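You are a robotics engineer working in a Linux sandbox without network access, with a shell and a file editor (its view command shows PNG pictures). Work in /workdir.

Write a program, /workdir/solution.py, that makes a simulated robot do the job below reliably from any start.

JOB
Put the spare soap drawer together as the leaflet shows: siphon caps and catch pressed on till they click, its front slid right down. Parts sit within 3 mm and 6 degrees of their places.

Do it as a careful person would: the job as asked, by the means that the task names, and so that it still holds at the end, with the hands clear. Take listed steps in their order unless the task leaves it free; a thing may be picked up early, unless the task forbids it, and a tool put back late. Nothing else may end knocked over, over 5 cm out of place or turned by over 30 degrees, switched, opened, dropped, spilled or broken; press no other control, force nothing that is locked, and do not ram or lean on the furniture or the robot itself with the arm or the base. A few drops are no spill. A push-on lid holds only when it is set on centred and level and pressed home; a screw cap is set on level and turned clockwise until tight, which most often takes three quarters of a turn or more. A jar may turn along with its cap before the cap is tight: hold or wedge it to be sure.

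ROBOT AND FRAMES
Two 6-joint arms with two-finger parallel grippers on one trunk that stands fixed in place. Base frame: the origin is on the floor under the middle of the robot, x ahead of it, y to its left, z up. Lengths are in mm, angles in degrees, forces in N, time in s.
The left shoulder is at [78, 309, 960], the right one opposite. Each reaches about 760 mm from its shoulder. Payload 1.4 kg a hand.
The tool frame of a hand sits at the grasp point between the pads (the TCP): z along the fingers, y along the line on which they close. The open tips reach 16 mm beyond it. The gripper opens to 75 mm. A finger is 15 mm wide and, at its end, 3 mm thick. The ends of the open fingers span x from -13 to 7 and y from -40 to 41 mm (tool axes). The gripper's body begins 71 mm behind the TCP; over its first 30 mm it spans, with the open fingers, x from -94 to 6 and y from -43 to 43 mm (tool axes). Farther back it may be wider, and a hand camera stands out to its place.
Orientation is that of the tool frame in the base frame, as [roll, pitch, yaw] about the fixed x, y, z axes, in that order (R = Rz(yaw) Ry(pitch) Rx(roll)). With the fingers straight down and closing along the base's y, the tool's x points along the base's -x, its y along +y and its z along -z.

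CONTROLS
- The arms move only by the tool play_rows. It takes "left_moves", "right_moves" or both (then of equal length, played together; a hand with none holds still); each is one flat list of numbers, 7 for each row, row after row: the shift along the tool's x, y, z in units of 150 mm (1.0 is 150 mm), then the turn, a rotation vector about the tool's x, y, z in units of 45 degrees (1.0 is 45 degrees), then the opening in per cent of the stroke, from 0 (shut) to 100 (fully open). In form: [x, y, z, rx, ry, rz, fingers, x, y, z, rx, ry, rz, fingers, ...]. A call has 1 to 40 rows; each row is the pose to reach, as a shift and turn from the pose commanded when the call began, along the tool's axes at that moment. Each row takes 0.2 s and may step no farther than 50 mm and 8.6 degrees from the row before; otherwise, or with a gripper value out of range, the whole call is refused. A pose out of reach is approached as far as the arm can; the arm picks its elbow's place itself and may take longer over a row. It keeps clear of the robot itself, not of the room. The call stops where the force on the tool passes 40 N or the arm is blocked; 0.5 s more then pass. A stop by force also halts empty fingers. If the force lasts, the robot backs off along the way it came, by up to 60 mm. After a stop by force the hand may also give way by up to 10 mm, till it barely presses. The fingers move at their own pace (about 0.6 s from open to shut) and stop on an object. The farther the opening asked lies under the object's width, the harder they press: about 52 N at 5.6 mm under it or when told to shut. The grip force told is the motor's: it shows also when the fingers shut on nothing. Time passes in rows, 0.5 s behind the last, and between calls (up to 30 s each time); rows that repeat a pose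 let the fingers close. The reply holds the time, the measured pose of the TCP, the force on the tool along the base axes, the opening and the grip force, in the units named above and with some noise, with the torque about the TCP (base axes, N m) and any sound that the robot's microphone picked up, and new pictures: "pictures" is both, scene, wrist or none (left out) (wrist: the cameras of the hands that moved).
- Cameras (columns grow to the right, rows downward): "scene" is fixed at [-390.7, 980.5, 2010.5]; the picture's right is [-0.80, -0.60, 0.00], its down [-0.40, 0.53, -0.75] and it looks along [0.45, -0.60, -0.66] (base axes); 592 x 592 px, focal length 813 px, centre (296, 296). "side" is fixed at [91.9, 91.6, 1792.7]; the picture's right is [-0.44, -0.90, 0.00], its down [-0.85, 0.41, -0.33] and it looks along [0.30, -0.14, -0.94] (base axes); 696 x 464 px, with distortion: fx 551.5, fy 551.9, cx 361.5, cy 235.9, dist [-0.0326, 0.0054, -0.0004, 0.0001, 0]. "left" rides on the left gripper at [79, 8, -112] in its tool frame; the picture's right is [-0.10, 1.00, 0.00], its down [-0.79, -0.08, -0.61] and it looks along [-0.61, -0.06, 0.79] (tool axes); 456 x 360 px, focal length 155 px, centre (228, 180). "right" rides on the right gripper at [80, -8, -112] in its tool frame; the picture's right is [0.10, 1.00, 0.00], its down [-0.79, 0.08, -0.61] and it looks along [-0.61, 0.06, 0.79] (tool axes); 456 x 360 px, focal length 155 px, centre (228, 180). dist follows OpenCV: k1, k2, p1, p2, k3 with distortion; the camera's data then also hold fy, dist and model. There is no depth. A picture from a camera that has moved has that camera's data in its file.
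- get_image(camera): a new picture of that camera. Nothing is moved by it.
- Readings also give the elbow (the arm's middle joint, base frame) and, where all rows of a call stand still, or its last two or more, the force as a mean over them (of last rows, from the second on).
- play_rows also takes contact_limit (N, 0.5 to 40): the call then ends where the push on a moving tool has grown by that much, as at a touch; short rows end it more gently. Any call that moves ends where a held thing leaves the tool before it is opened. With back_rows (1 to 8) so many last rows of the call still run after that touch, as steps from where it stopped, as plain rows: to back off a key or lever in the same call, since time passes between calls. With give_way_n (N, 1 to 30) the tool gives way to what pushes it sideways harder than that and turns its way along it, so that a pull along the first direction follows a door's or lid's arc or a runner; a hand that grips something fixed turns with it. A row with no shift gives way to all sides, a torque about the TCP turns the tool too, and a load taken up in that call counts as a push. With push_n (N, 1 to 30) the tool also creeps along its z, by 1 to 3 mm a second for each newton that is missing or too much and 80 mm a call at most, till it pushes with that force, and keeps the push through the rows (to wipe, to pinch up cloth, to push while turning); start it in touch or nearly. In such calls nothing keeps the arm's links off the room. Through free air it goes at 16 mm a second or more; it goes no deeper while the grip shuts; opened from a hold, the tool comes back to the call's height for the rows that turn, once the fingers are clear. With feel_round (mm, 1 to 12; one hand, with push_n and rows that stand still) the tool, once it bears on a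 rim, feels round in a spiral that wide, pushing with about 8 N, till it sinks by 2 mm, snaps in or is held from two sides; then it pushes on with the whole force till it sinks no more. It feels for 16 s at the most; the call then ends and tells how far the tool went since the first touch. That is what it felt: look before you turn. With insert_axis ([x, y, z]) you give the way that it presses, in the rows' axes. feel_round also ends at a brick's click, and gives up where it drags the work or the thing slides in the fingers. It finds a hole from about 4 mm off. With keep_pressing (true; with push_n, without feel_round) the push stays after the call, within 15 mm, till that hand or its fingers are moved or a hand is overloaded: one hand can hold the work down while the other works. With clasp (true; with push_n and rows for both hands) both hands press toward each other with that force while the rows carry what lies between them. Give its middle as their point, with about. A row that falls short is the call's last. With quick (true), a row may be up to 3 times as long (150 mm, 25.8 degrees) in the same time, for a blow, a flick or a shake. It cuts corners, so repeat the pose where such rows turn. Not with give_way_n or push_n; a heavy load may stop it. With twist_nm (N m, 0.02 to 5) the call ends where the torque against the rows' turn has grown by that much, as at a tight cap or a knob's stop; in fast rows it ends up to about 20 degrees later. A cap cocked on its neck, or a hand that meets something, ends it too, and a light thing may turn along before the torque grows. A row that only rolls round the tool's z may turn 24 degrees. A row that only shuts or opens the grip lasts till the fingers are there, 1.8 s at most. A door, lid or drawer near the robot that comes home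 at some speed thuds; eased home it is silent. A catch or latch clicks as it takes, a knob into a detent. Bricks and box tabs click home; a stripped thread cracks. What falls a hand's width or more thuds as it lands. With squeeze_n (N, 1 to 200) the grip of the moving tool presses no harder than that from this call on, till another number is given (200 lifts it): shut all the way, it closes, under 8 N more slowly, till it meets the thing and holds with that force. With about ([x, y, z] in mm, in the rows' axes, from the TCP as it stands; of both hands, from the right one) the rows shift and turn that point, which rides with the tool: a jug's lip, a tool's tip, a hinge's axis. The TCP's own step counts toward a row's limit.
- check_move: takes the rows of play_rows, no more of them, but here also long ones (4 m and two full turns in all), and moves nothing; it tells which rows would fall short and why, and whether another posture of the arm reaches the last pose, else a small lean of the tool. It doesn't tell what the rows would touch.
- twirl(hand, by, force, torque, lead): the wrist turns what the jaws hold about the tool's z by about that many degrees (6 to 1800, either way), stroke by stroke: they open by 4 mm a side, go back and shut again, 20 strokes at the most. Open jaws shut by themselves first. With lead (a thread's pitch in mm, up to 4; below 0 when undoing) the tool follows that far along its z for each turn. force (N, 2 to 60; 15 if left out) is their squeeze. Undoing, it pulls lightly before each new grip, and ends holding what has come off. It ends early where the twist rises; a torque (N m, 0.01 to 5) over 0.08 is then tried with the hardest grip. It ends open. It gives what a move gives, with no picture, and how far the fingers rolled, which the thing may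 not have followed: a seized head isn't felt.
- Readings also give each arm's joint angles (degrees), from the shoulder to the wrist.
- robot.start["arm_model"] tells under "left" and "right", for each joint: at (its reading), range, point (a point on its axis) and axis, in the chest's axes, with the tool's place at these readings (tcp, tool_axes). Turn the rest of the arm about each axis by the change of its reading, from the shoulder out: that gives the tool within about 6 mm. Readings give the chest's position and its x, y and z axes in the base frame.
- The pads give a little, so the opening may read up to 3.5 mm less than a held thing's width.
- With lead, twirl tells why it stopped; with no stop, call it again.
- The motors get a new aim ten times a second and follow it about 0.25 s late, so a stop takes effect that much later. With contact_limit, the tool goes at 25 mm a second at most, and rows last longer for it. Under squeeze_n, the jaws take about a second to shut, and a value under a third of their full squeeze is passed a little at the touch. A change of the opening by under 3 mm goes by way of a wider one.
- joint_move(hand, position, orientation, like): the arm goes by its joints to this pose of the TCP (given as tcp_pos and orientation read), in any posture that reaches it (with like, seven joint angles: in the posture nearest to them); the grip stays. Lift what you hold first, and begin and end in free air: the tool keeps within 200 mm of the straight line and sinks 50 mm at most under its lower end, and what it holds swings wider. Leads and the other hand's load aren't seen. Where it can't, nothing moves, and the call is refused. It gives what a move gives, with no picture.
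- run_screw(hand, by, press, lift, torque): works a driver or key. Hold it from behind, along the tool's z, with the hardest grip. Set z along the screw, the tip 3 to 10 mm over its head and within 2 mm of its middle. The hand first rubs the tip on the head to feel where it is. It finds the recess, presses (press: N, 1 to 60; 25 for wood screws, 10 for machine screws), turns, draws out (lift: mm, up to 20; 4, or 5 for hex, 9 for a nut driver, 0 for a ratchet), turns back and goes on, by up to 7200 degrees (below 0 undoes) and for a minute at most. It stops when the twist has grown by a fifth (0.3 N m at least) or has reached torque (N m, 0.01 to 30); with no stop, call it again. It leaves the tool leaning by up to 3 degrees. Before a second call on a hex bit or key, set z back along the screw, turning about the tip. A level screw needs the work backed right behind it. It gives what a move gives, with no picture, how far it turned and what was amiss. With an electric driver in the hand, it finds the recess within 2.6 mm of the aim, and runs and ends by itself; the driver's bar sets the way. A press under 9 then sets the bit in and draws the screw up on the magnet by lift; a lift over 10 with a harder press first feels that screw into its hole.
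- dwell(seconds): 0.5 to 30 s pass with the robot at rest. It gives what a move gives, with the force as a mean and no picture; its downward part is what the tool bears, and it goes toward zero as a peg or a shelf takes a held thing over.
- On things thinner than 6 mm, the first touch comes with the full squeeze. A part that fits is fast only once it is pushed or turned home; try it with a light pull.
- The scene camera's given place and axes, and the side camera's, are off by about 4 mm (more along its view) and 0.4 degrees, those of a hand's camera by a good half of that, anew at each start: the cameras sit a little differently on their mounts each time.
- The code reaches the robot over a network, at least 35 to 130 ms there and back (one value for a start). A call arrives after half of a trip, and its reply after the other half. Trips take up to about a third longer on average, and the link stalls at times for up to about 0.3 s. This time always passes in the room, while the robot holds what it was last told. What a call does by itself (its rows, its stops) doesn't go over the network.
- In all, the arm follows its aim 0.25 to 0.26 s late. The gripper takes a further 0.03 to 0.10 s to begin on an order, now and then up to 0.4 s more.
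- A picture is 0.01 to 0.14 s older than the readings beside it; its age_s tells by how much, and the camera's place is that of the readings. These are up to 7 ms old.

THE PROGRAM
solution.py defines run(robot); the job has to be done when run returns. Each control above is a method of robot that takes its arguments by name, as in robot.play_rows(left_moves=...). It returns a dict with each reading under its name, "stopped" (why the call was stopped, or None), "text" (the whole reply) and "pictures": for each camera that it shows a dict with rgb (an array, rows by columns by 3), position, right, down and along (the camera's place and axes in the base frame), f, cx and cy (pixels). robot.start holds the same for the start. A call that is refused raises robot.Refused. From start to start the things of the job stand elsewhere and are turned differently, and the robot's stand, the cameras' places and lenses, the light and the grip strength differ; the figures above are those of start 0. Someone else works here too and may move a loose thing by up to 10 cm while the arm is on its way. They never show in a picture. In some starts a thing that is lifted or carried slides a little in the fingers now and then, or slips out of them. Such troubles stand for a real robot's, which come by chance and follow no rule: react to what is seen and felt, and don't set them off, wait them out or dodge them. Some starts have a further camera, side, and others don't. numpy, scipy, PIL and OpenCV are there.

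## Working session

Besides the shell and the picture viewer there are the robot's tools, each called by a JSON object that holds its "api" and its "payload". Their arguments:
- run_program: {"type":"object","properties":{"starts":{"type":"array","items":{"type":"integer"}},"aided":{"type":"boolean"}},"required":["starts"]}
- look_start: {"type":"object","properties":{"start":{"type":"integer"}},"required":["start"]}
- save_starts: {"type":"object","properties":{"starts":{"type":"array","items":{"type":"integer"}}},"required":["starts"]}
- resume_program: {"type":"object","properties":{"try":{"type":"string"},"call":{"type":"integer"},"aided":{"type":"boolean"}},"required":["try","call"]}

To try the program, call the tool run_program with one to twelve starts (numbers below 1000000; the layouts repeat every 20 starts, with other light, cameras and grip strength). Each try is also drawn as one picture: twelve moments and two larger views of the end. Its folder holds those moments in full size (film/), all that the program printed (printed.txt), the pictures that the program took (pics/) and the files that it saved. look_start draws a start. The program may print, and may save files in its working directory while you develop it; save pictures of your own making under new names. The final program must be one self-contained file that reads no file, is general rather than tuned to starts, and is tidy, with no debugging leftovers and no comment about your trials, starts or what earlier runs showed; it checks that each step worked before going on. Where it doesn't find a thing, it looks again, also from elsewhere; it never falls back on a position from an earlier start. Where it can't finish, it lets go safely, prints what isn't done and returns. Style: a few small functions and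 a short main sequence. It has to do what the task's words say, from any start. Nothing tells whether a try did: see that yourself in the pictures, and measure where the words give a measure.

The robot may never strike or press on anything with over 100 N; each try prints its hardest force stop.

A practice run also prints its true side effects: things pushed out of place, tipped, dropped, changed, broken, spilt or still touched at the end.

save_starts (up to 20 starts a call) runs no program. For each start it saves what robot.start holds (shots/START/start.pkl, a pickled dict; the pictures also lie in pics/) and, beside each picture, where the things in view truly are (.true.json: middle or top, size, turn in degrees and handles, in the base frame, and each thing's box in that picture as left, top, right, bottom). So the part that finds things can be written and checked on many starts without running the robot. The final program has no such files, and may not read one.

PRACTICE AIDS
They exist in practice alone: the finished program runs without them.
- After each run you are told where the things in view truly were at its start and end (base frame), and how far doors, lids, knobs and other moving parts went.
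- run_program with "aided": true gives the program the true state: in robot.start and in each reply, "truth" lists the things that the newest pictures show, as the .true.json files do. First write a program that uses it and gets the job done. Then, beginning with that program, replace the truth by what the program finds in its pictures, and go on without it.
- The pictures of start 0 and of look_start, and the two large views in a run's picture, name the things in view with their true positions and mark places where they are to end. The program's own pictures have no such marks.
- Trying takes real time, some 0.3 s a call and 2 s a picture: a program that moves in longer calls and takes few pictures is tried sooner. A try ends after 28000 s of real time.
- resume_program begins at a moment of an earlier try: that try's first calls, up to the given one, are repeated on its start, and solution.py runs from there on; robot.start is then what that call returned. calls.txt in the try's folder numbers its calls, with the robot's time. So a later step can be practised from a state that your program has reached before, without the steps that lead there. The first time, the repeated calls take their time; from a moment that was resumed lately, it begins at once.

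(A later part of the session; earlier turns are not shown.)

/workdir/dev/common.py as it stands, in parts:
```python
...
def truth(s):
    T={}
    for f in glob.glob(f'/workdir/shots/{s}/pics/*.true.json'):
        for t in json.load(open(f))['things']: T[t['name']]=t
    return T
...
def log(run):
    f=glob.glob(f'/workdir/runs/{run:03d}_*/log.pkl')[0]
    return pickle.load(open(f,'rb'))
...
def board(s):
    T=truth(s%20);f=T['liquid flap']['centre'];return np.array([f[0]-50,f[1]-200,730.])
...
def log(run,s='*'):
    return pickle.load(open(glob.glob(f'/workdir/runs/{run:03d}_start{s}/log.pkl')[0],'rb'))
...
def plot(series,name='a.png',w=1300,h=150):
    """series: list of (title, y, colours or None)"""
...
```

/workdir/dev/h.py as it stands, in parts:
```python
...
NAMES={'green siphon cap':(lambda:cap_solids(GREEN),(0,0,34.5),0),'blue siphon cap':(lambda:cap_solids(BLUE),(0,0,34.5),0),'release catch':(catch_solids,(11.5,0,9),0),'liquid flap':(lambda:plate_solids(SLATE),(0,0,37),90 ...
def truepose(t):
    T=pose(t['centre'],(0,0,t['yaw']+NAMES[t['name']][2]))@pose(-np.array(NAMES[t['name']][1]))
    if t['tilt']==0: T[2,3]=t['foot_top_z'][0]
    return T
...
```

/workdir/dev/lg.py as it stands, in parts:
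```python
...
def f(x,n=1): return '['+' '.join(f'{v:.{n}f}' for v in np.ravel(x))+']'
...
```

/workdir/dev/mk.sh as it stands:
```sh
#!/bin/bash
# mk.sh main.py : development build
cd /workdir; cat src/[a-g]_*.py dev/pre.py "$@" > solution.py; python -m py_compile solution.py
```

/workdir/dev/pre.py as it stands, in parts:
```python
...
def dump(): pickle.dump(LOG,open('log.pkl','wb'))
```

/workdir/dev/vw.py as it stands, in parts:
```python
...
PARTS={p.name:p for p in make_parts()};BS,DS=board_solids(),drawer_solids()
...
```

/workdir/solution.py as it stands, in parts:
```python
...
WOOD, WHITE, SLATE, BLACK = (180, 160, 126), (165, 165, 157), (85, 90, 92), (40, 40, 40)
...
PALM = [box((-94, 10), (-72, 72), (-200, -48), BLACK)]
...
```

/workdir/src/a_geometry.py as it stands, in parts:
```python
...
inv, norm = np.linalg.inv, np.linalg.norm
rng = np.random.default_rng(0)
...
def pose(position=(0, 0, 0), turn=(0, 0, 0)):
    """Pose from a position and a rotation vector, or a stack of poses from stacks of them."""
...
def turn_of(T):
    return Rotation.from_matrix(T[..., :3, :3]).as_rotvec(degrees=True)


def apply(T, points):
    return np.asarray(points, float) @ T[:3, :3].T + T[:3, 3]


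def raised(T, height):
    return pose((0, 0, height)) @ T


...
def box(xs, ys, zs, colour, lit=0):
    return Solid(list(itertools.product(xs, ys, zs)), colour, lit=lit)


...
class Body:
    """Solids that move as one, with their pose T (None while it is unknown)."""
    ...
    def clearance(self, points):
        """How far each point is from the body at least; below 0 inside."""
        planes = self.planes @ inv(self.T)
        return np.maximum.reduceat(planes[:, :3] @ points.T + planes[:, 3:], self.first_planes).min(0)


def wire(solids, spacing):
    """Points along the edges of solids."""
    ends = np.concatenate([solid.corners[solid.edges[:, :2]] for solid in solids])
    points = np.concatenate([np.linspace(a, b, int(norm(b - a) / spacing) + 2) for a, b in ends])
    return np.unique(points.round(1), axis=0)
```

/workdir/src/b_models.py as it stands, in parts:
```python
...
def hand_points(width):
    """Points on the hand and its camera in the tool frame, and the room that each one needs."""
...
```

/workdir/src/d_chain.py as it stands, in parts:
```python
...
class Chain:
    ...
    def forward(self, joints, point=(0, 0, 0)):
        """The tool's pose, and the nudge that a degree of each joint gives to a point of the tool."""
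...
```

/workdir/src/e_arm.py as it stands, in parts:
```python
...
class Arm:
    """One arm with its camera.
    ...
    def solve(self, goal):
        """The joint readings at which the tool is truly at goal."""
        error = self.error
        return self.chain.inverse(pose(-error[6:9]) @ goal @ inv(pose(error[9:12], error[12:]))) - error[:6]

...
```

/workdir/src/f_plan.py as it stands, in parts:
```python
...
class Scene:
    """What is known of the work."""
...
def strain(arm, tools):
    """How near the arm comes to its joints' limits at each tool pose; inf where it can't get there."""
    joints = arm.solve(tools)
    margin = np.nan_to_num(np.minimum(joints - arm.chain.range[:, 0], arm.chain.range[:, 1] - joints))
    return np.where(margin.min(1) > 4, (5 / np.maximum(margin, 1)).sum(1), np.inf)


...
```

View /workdir/v/a.png

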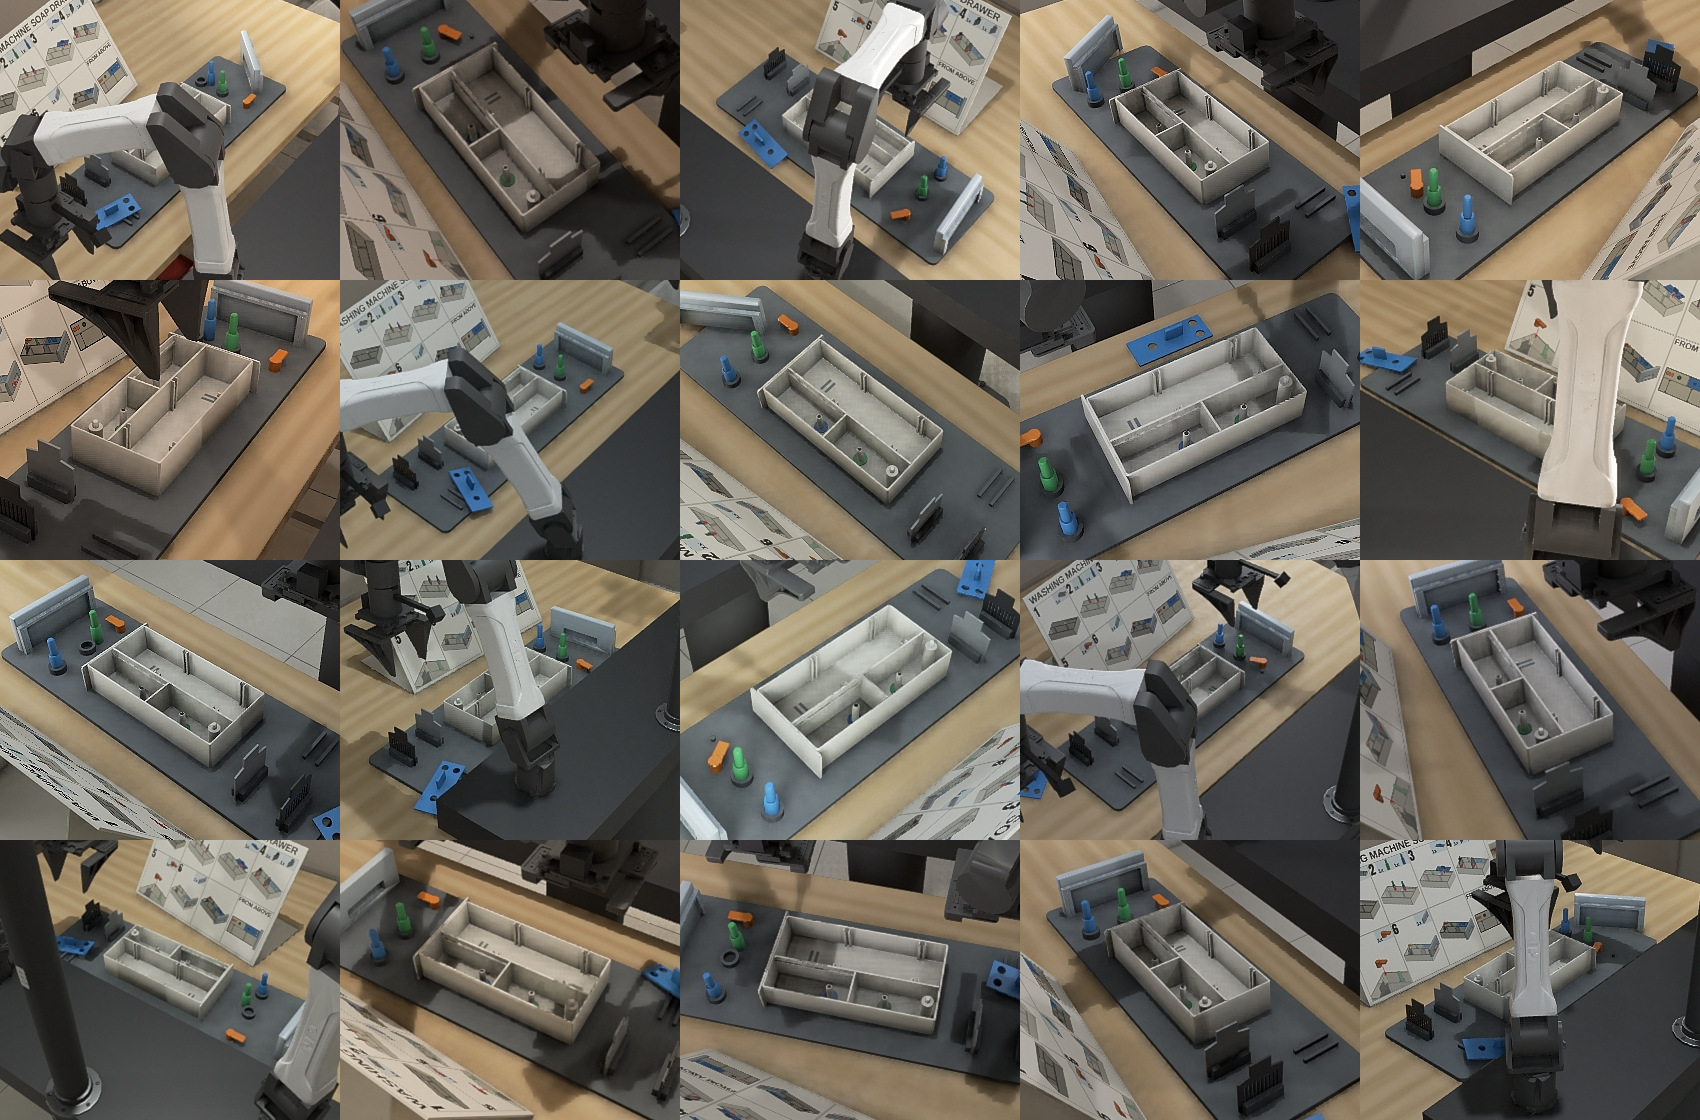

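```bash
cd /workdir/dev; cat > t37.py <<'E'
from h import *
from lg import f
ser=[]
for s in (1,4,5,16):
    L=log(10,s);P=[e for e in L if e['kind']=='play'];ser.append((f'Fz {s}',np.clip([e['force'][2] for e in P],-8,12),[(255,0,0) if e['held'] else (0,0,0) for e in P]))
    sh=np.array([e['shares'] for e in L if e['kind']=='look']);print(s,len(P),len(sh),np.percentile(sh,[0,5,25,50],axis=0).T)
    R={}
    for e in L:
        if e['kind']=='refit': R.setdefault(e['part'],[]).append(round(e['shares'][0]*100))
    print(R)
plot(ser,h=200)
E
python t37.py
```

```text
1 444 42 [[0.46 0.53 0.72 0.78]
 [0.   0.49 0.76 0.8 ]]
{'green cap': [68, 51, 42, 30, 43, 64], 'blue cap': [54, 55, 50, 46, 35, 46], 'cover': [92, 76, 77, 72, 84, 88], 'comb': [75, 72, 75, 76, 69, 89], 'flap': [87, 77, 78, 69, 80, 53], 'catch': [72, 83, 72, 78, 77, 85], 'front': [64, 70, 66, 64, 66, 32]}
4 434 42 [[0.51 0.59 0.74 0.81]
 [0.   0.69 0.77 0.88]]
{'green cap': [70, 65, 38, 32, 46, 27], 'blue cap': [71, 73, 60, 53, 48, 75], 'cover': [90, 91, 71, 71, 81, 80], 'comb': [77, 80, 78, 83, 73, 83], 'flap': [73, 76, 70, 75, 74, 71], 'catch': [89, 89, 67, 77, 76, 69], 'front': [76, 64, 71, 73, 72, 29]}
5 617 48 [[0.55 0.61 0.74 0.82]
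 [0.   0.   0.77 0.82]]
{'green cap': [62, 73, 66, 66, 56, 73], 'blue cap': [72, 63, 62, 59, 46, 68], 'cover': [87, 82, 90, 93, 91, 81, 82, 89, 69], 'comb': [72, 75, 78, 82, 82, 87], 'flap': [82, 80, 77, 88, 77, 78], 'catch': [90, 69, 71, 83, 62, 82, 80, 77, 69], 'front': [66, 68, 70, 72, 62, 74]}
16 209 14 [[0.48 0.49 0.81 0.86]
 [0.58 0.59 0.76 0.9 ]]
{'green cap': [72, 73, 58, 62, 72, 71], 'blue cap': [53, 61, 47, 54, 66, 78], 'cover': [71, 43]}
```

View /workdir/v/a.png

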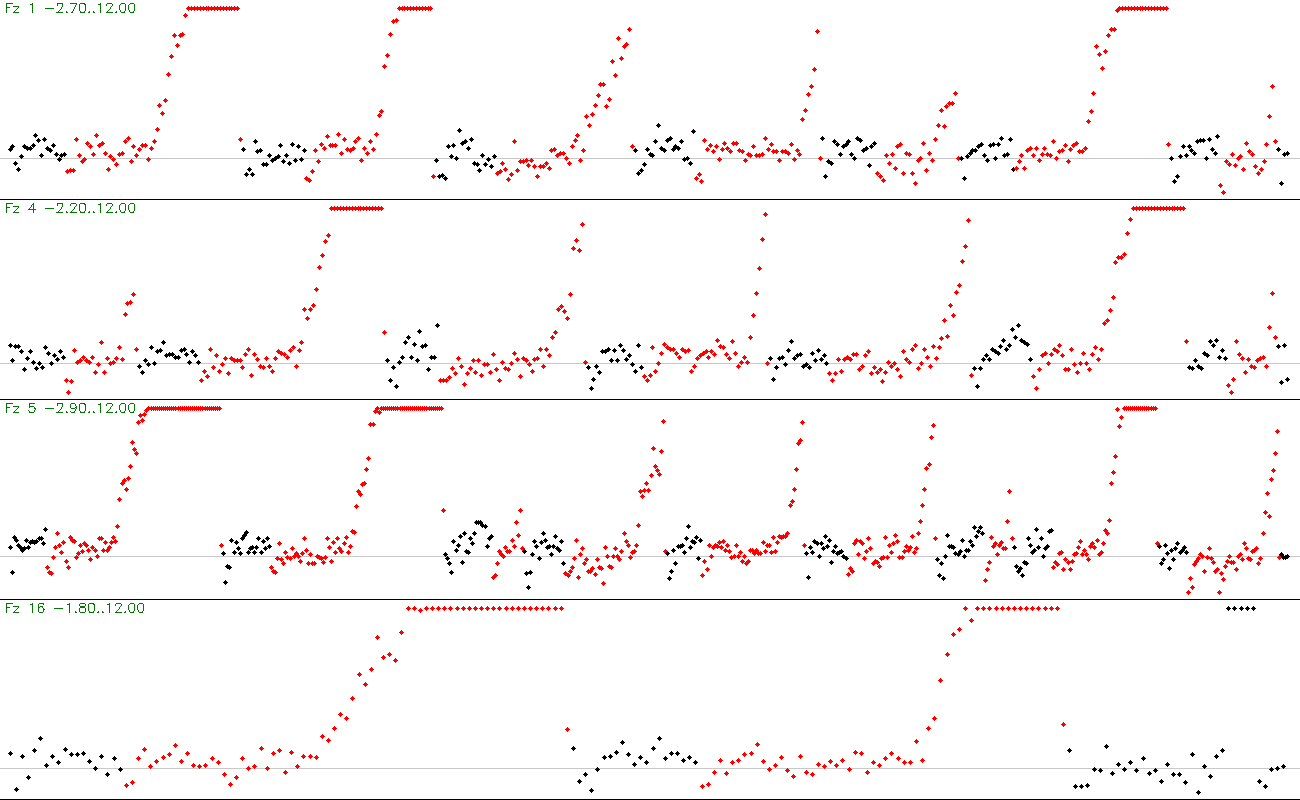

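```bash
cd /workdir; cat > dev/e7.py <<'E'
def run(robot):
    scene=Scene();arm=Arm(robot,'left',scene);out=[]
    base=arm.chain.forward(arm.aim)[0]
    while len(out)<350:
        T=pose(rng.uniform((150,-20,735),(290,430,800)),(0,0,rng.uniform(-180,180)))@pose(turn=(0,180+rng.uniform(-45,45),0))@pose(turn=(rng.normal()*8,0,0))
        if not np.isfinite(strain(arm,np.array([T,raised(T,130)]))).all(): continue
        q=arm.solve(np.array([raised(T,130),T]))
        path=np.r_[np.linspace(arm.aim,q[0],5)[1:],q[1:]]
        steps=inv(base)@arm.chain.forward(path)[0]
        rows=np.c_[steps[:,:3,3]/150,turn_of(steps)/45,np.full(len(steps),25)]
        try: r=robot.check_move(left_moves=rows.ravel().tolist());t=r['text']
        except robot.Refused as e: t='REFUSED '+str(e)
        out.append((T,q[1],t))
    pickle.dump(out,open('log.pkl','wb'))
E
dev/mk.sh dev/e7.py
```

```text
(no output)
```

{"api": "run_program", "payload": {"starts": [16], "aided": true}}

```text
start 16: the program ran to its end; ended at 35 s after 350 calls; force stops 0; side effects: none; picture: runs/011_start16/film.png
truly, at the start (base frame, mm): softener cover middle [230.0, 265.0, 749.0], turned -110.0 degrees; liquid flap middle [385.0, 220.0, 767.0], turned -90.0 degrees; lint comb middle [385.0, 295.0, 767.0], turned -90.0 degrees; drawer front middle [325.0, -283.0, 769.0], turned 89.0 degrees; blue siphon cap middle [405.0, -180.0, 764.0], turned -90.0 degrees; green siphon cap middle [340.0, -180.0, 764.0], turned -90.0 degrees; release catch middle [265.0, -186.0, 739.0], turned -90.0 degrees; spare soap drawer middle [335.0, 29.0, 762.0], turned -90.0 degrees; dark work board middle [335.0, 20.0, 734.0], turned -90.0 degrees; drawer leaflet middle [586.0, -56.0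, 853.0], turned -95.0 degrees
truly, at the end (base frame, mm): softener cover middle [230.0, 265.0, 749.0], turned -110.0 degrees; liquid flap middle [385.0, 220.0, 767.0], turned -90.0 degrees; lint comb middle [385.0, 295.0, 767.0], turned -90.0 degrees; drawer front middle [325.0, -283.0, 769.0], turned 89.0 degrees; blue siphon cap middle [405.0, -180.0, 764.0], turned -90.0 degrees; green siphon cap middle [340.0, -180.0, 764.0], turned -90.0 degrees; release catch middle [265.0, -186.0, 739.0], turned -90.0 degrees; spare soap drawer middle [335.0, 29.0, 762.0], turned -90.0 degrees; dark work board middle [335.0, 20.0, 734.0], turned -90.0 degrees; drawer leaflet middle [586.0, -56.0, 853.0], turned -95.0 degrees
```

```bash
cd /workdir/dev; cat > t38.py <<'E'
from h import *
import collections,re
O=log(11,16);print(collections.Counter(re.sub(r'[\d.]+','#',t)[:170] for T,q,t in O).most_common(6))
sc=Scene();bad=np.array(["robot's body" in t for T,q,t in O])
pts=hand_points(17)[0]
for top in (850,860):
  for x in (150,):
    B=Body([box((-100,x),(-460,460),(790,top),BLACK)],np.eye(4))
    for name,P in (('all',pts),('palm',np.r_[pts,wire(PALM,10)])):
        c=np.array([B.clearance(apply(T,P)).min() for T,q,t in O]);print(top,name,'bad',np.sort(c[bad])[::-1][:14].round(),'ok',np.sort(c[~bad])[:14].round(),bad.sum())
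c=np.array([B.clearance(apply(T,pts)).min() for T,q,t in O])
for k in np.flatnonzero(bad&(c>12)): T,q,t=O[k];print(c[k].round(),T[:3,3].round(),T[:3,0],q.round(),pts[B.clearance(apply(T,pts)).argmin()],t[-60:])
import glob,json
print([ (t['name'],t['centre'][:2],t['yaw']) for s in range(20) for n,t in truth(s).items() if 'leaflet' in n][:3])
print([ (np.array(t['centre'][:2])-board(s)[:2]).round().tolist()+[t['yaw']] for s in range(20) for n,t in truth(s).items() if 'leaflet' in n])
E
python t38.py
```

```text
[('every row is in reach', 137), ("left hand would fall short: row # (row #: the arm would meet the robot's body; short by # mm and # degrees; no clear posture reaches the last pose from here; it does with", 74), ("left hand would fall short: row # (row #: the arm would meet the robot's body; short by # mm and # degrees; no clear posture reaches the last pose from here)", 70), ("left hand would fall short: row #, # (row #: the arm would meet the robot's body; short by # mm and # degrees; no clear posture reaches the last pose from here)", 22), ("left hand would fall short: row #, # (row #: the arm would meet the robot's body; short by # mm and # degrees; no clear posture reaches the last pose from here; it does w", 9), ("left hand would fall short: row # (row #: the arm would meet the robot's body; short by # mm and # degrees; another posture of the arm reaches the last pose)", 8)]
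850 all bad [33. 30. 27. 27. 26. 25. 25. 22. 21. 19. 18. 18. 17. 17.] ok [-30. -30. -30. -29. -27. -27. -27. -23. -18. -18. -11.  -9.  -8.  -6.] 185
850 palm bad [17. 12. 11.  7.  7.  7.  5.  4.  4.  3.  2.  2.  2.  0.] ok [-30. -30. -30. -30. -29. -28. -27. -24. -23. -18. -18. -18. -11. -10.] 185
860 all bad [33. 30. 26. 25. 25. 22. 22. 22. 21. 19. 18. 17. 15. 14.] ok [-35. -34. -34. -33. -33. -32. -31. -28. -28. -24. -21. -18. -17. -16.] 185
860 palm bad [17. 12. 11.  5.  3.  3.  3.  2.  2.  2.  2.  2.  0.  0.] ok [-35. -35. -35. -34. -34. -34. -33. -28. -28. -24. -24. -23. -21. -18.] 185
22.0 [217.  35. 799.] [ 0.54  0.64 -0.55] [ 50.  17. 131.  23.  58. -78.] [-75.  -31.5 -52. ] ool turned by [8.0, 10.0, -8.0] degrees about the base axes)
25.0 [192. 126. 775.] [-0.65 -0.47  0.59] [ 20.  33. 135.  31.  58.  52.] [ 63.2  28.  -92. ] 0 degrees; another posture of the arm reaches the last pose)
22.0 [232.  11. 767.] [ 0.57  0.63 -0.52] [ 51.  32. 116.  32.  58. -83.] [-94. -50. -71.] ol turned by [-11.0, 11.0, 1.0] degrees about the base axes)
25.0 [221. 152. 764.] [-0.01 -0.87  0.49] [ 10.  20. 160.  -2.  61.  99.] [  8.  50. -71.] l turned by [-11.0, 10.0, -5.0] degrees about the base axes)
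15.0 [201. 325. 761.] [-0.27 -0.85  0.46] [-36.  31. 139.  34.  76.  33.] [  8.  50. -71.] ol turned by [-7.0, 12.0, -4.0] degrees about the base axes)
19.0 [200. 418. 790.] [-0.42  0.83  0.36] [-10.  14. 149.  28. 109. -70.] [  8. -50. -71.] 0 degrees; no clear posture reaches the last pose from here)
13.0 [229.  80. 760.] [ 0.02  0.99 -0.1 ] [ 59.  23. 134.  14.  93. -32.] [ -94.   -50.  -110.6] ool turned by [0.0, 15.0, -2.0] degrees about the base axes)
22.0 [188. 405. 789.] [-0.81  0.48  0.33] [-18.  20. 140.  38. 100. -46.] [  5.7 -11.2  16. ] l turned by [-24.0, 15.0, 10.0] degrees about the base axes)
12.0 [195. 182. 769.] [-0.62 -0.75  0.23] [ 17.  15. 149.  23.  79.  66.] [ 54.  28. -92.] ol turned by [-1.0, 15.0, -2.0] degrees about the base axes)
26.0 [211. 313. 744.] [-0.2   0.7   0.69] [ 34.  47. 133.  36. 116. -32.] [  8. -50. -71.] ol turned by [-3.0, 10.0, 10.0] degrees about the base axes)
12.0 [207. 105. 787.] [ 0.19  0.9  -0.38] [ 47.   9. 143.  18.  69. -54.] [-38.4 -50.  -71. ] ol turned by [6.0, 27.0, -11.0] degrees about the base axes)
14.0 [212. 162. 740.] [-0.27 -0.84  0.47] [  7.  29. 158.  -6.  62.  80.] [100.  28. -92.] ol turned by [-13.0, -6.0, 4.0] degrees about the base axes)
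13.0 [205. 210. 785.] [ 0.34  0.91 -0.26] [ 30.   6. 148.  33.  74. -82.] [-47.6 -50.  -71. ] ol turned by [10.0, 27.0, -8.0] degrees about the base axes)
33.0 [205. 293. 788.] [-0.34 -0.79  0.51] [-23.  29. 135.  45.  77.  38.] [  8.  50. -71.] 0 degrees; another posture of the arm reaches the last pose)
17.0 [184. 370. 787.] [-0.76  0.28  0.59] [ -9.  36. 128.  51. 101. -23.] [  5.7 -11.2  16. ] 0 degrees; another posture of the arm reaches the last pose)
18.0 [219. 249. 776.] [-0.11 -0.99  0.05] [ -1.   1. 159.  20.  87.  83.] [  8.  50. -71.] ol turned by [-9.0, 12.0, -1.0] degrees about the base axes)
21.0 [188. 353. 770.] [-0.14 -0.72  0.68] [-41.  49. 119.  57.  82.  27.] [ 3.1 15.4  6.4] 0 degrees; no clear posture reaches the last pose from here)
30.0 [209. 369. 777.] [ 0.05 -0.87 -0.49] [ -9.  13. 147.  36. 120.  93.] [-75.5  50.  -71. ] 0 degrees; another posture of the arm reaches the last pose)
[('drawer leaflet', [628.0, -117.0], -92.0), ('drawer leaflet', [608.0, 159.0], -95.0), ('drawer leaflet', [613.0, -57.0], -80.0)]
[[243.0, -37.0, -92.0], [273.0, 89.0, -95.0], [278.0, 23.0, -80.0], [262.0, 60.0, -98.0], [277.0, -61.0, -103.0], [241.0, -28.0, -90.0], [264.0, 22.0, -88.0], [271.0, -83.0, -91.0], [262.0, -20.0, -84.0], [280.0, 44.0, -102.0], [251.0, -76.0, -95.0], [286.0, 6.0, -101.0], [269.0, 74.0, -93.0], [271.0, 57.0, -96.0]]
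```

```bash
cd /workdir/dev; cat > t39.py <<'E'
from h import *
from vw import PARTS
for s in range(20):
    tr=truth(s);t=tr.get('softener cover')
    if t: print(s,board(s)[:2],t['centre'],t['yaw'],t['tilt'],'minx',apply(truepose(t),PARTS['cover'].corners)[:,0].min().round(),[ (n[:5],x['foot_top_z'][0],x['tilt']) for n,x in tr.items() if n in NAMES and (x['foot_top_z'][0]!=730 or x['tilt'])])
print(truth(1)['drawer leaflet'])
E
python t39.py
```

```text
0 [485. -80.] [441.0, 189.0, 751.0] -112.0 7 minx 395.0 [('softe', 728.0, 7)]
1 [385. -80.] [267.0, 222.0, 743.0] 70.0 12 minx 223.0 [('softe', 720.0, 12)]
2 [385. -80.] [262.0, 68.0, 741.0] 81.0 13 minx 228.0 [('softe', 720.0, 13)]
3 [335.  70.] [234.0, 383.0, 744.0] -128.0 0 minx 177.0 []
4 [335. -80.] [335.0, 277.0, 740.0] -64.0 6 minx 286.0 [('softe', 720.0, 6)]
5 [435.  20.] [504.0, 384.0, 734.0] 163.0 0 minx 438.0 [('softe', 720.0, 0)]
6 [435.  20.] [360.0, 225.0, 749.0] -23.0 12 minx 294.0 [('softe', 730.0, 12)]
7 [385.  70.] [468.0, 407.0, 741.0] 165.0 11 minx 402.0 [('softe', 720.0, 11)]
8 [385. -30.] [236.0, 14.0, 734.0] 90.0 0 minx 211.0 [('softe', 720.0, 0)]
9 [385. -30.] [352.0, 304.0, 742.0] 100.0 7 minx 317.0 [('softe', 720.0, 7)]
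10 [ 435. -130.] [432.0, 218.0, 740.0] -22.0 8 minx 366.0 [('softe', 720.0, 8)]
11 [335.  20.] [270.0, 316.0, 747.0] -74.0 7 minx 229.0 [('softe', 725.0, 7)]
12 [385. -30.] [332.0, 321.0, 741.0] -61.0 6 minx 281.0 [('softe', 720.0, 6)]
13 [435. -80.] [522.0, 287.0, 740.0] 122.0 5 minx 468.0 [('softe', 720.0, 5)]
14 [385.  20.] [473.0, 378.0, 740.0] 34.0 6 minx 408.0 [('softe', 720.0, 6)]
15 [335.  70.] [285.0, 340.0, 751.0] -77.0 7 minx 247.0 [('softe', 728.0, 7)]
16 [335.  20.] [230.0, 265.0, 749.0] -110.0 21 minx 186.0 [('softe', 720.0, 21)]
17 [385.  20.] [344.0, 293.0, 750.0] -99.0 7 minx 310.0 [('softe', 728.0, 7)]
18 [ 335. -130.] [403.0, 223.0, 739.0] -10.0 12 minx 338.0 [('softe', 720.0, 12)]
19 [385. -80.] [282.0, 140.0, 750.0] -121.0 16 minx 229.0 [('softe', 720.0, 16)]
{'name': 'drawer leaflet', 'centre': [628.0, -117.0, 853.0], 'size': [420.0, 193.0, 265.0], 'yaw': -92.0, 'tilt': 0, 'foot_top_z': [720.0, 985.0], 'box': [92, 200, 252, 332]}
```

```bash
cd /workdir/dev; cat > t40.py <<'E'
from h import *
from lg import f
for s in (1,4,5):
    L=log(10,s);on=False
    for i,e in enumerate(L):
        if e['kind']=='plan': on=e['name']=='catch' and e['last']
        if not on: continue
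        if e['kind']=='play' and e['held'] and 'snap' in e['text']: print(s,i,'SNAP',f(e['force']),f(e['T'][:3,3]))
        if e['kind'] in('stop','pressed'): print(s,i,e['kind'],round(e['left'],1),f(e['gap']),f(e['force']))
        if e['kind']=='seated': print(s,'seated',f(e['off']))
        if e['kind']=='look':
            T={t['name']:t for t in e['truth'] or []};c=T.get('release catch');d=T.get('spare soap drawer')
            if c and d and c['centre'][2]>780: print('   ',i,c['centre'],c['yaw'],c['tilt'],c['foot_top_z'],'drawer',d['centre'],d['yaw'])
E
python t40.py; grep -n -i snap ../runs/010_start1/calls.txt | head; head -c 600 ../runs/010_start1/calls.txt
```

```text
    460 [427.0, 26.0, 838.0] -90.0 1 [829.0, 848.0] drawer [387.0, -71.0, 762.0] -90.0
    476 [423.0, 31.0, 805.0] -89.0 0 [796.0, 815.0] drawer [387.0, -71.0, 762.0] -90.0
1 489 stop -1.1 [-0.0 0.9 -1.1 0.2 -0.1 0.0] [1.7 0.8 5.2]
    490 [424.0, 33.0, 795.0] -89.0 0 [785.0, 804.0] drawer [387.0, -71.0, 762.0] -90.0
1 518 pressed -3.9 [1.1 1.6 -3.9 0.4 -0.3 -0.0] [-2.7 -2.4 25.6]
    522 [427.0, 35.0, 795.0] -89.0 0 [786.0, 804.0] drawer [389.0, -69.0, 762.0] -90.0
1 seated [1.0 3.4 -0.8 0.9 -0.2 -0.2]
    457 [367.0, 29.0, 834.0] -94.0 0 [825.0, 843.0] drawer [335.0, -72.0, 762.0] -90.0
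    474 [371.0, 30.0, 803.0] -94.0 0 [794.0, 812.0] drawer [335.0, -72.0, 762.0] -90.0
4 484 SNAP [-0.3 0.6 3.3] [372.7 41.3 805.5]
4 487 stop -1.9 [-0.3 0.5 -1.9 0.1 0.1 -0.1] [1.0 1.4 5.1]
    488 [371.0, 31.0, 794.0] -93.0 1 [785.0, 803.0] drawer [335.0, -72.0, 762.0] -90.0
4 515 pressed -4.4 [0.6 0.6 -4.4 0.4 -0.3 -0.0] [-1.9 0.5 26.0]
    519 [373.0, 32.0, 794.0] -94.0 0 [785.0, 803.0] drawer [336.0, -72.0, 762.0] -91.0
4 seated [-0.3 1.5 -0.2 0.7 -0.5 -0.2]
    632 [473.0, 131.0, 829.0] -89.0 1 [820.0, 839.0] drawer [437.0, 30.0, 762.0] -90.0
    646 [475.0, 135.0, 809.0] -89.0 4 [799.0, 820.0] drawer [437.0, 30.0, 762.0] -90.0
5 660 SNAP [1.6 -2.2 1.8] [473.7 149.9 803.8]
5 663 stop -0.7 [0.5 -0.5 -0.7 -0.0 -0.0 0.1] [0.3 -1.1 5.9]
    664 [474.0, 134.0, 795.0] -89.0 4 [785.0, 805.0] drawer [437.0, 30.0, 762.0] -90.0
5 688 pressed -4.6 [1.5 -0.6 -4.6 -0.2 -0.2 -0.1] [-6.2 0.0 25.7]
    692 [475.0, 134.0, 794.0] -90.0 0 [785.0, 803.0] drawer [439.0, 30.0, 762.0] -90.0
5 seated [1.1 -0.2 -0.4 -0.4 -0.7 -0.2]
1 2.4 s play_rows
2 6.0 s play_rows
3 8.5 s play_rows
4 11.1 s play_rows
5 17.5 s play_rows
6 18.6 s play_rows
7 18.7 s get_image
8 21.2 s play_rows
9 22.6 s play_rows
10 24.1 s play_rows
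11 25.5 s play_rows
12 26.9 s play_rows
13 28.4 s play_rows
14 29.8 s play_rows
15 29.9 s get_image
16 31.6 s play_rows
17 33.1 s play_rows
18 34.5 s play_rows
19 36.0 s play_rows
20 37.5 s play_rows
21 38.9 s play_rows
22 40.8 s play_rows
23 43.0 s play_rows
24 44.8 s play_rows
25 48.2 s play_rows
26 49.6 s play_rows
27 49.7 s get_image
28 51.8 s play_rows
29 53.2 s play_rows
30 54.6 s play_rows
31 56.1 s pl
```

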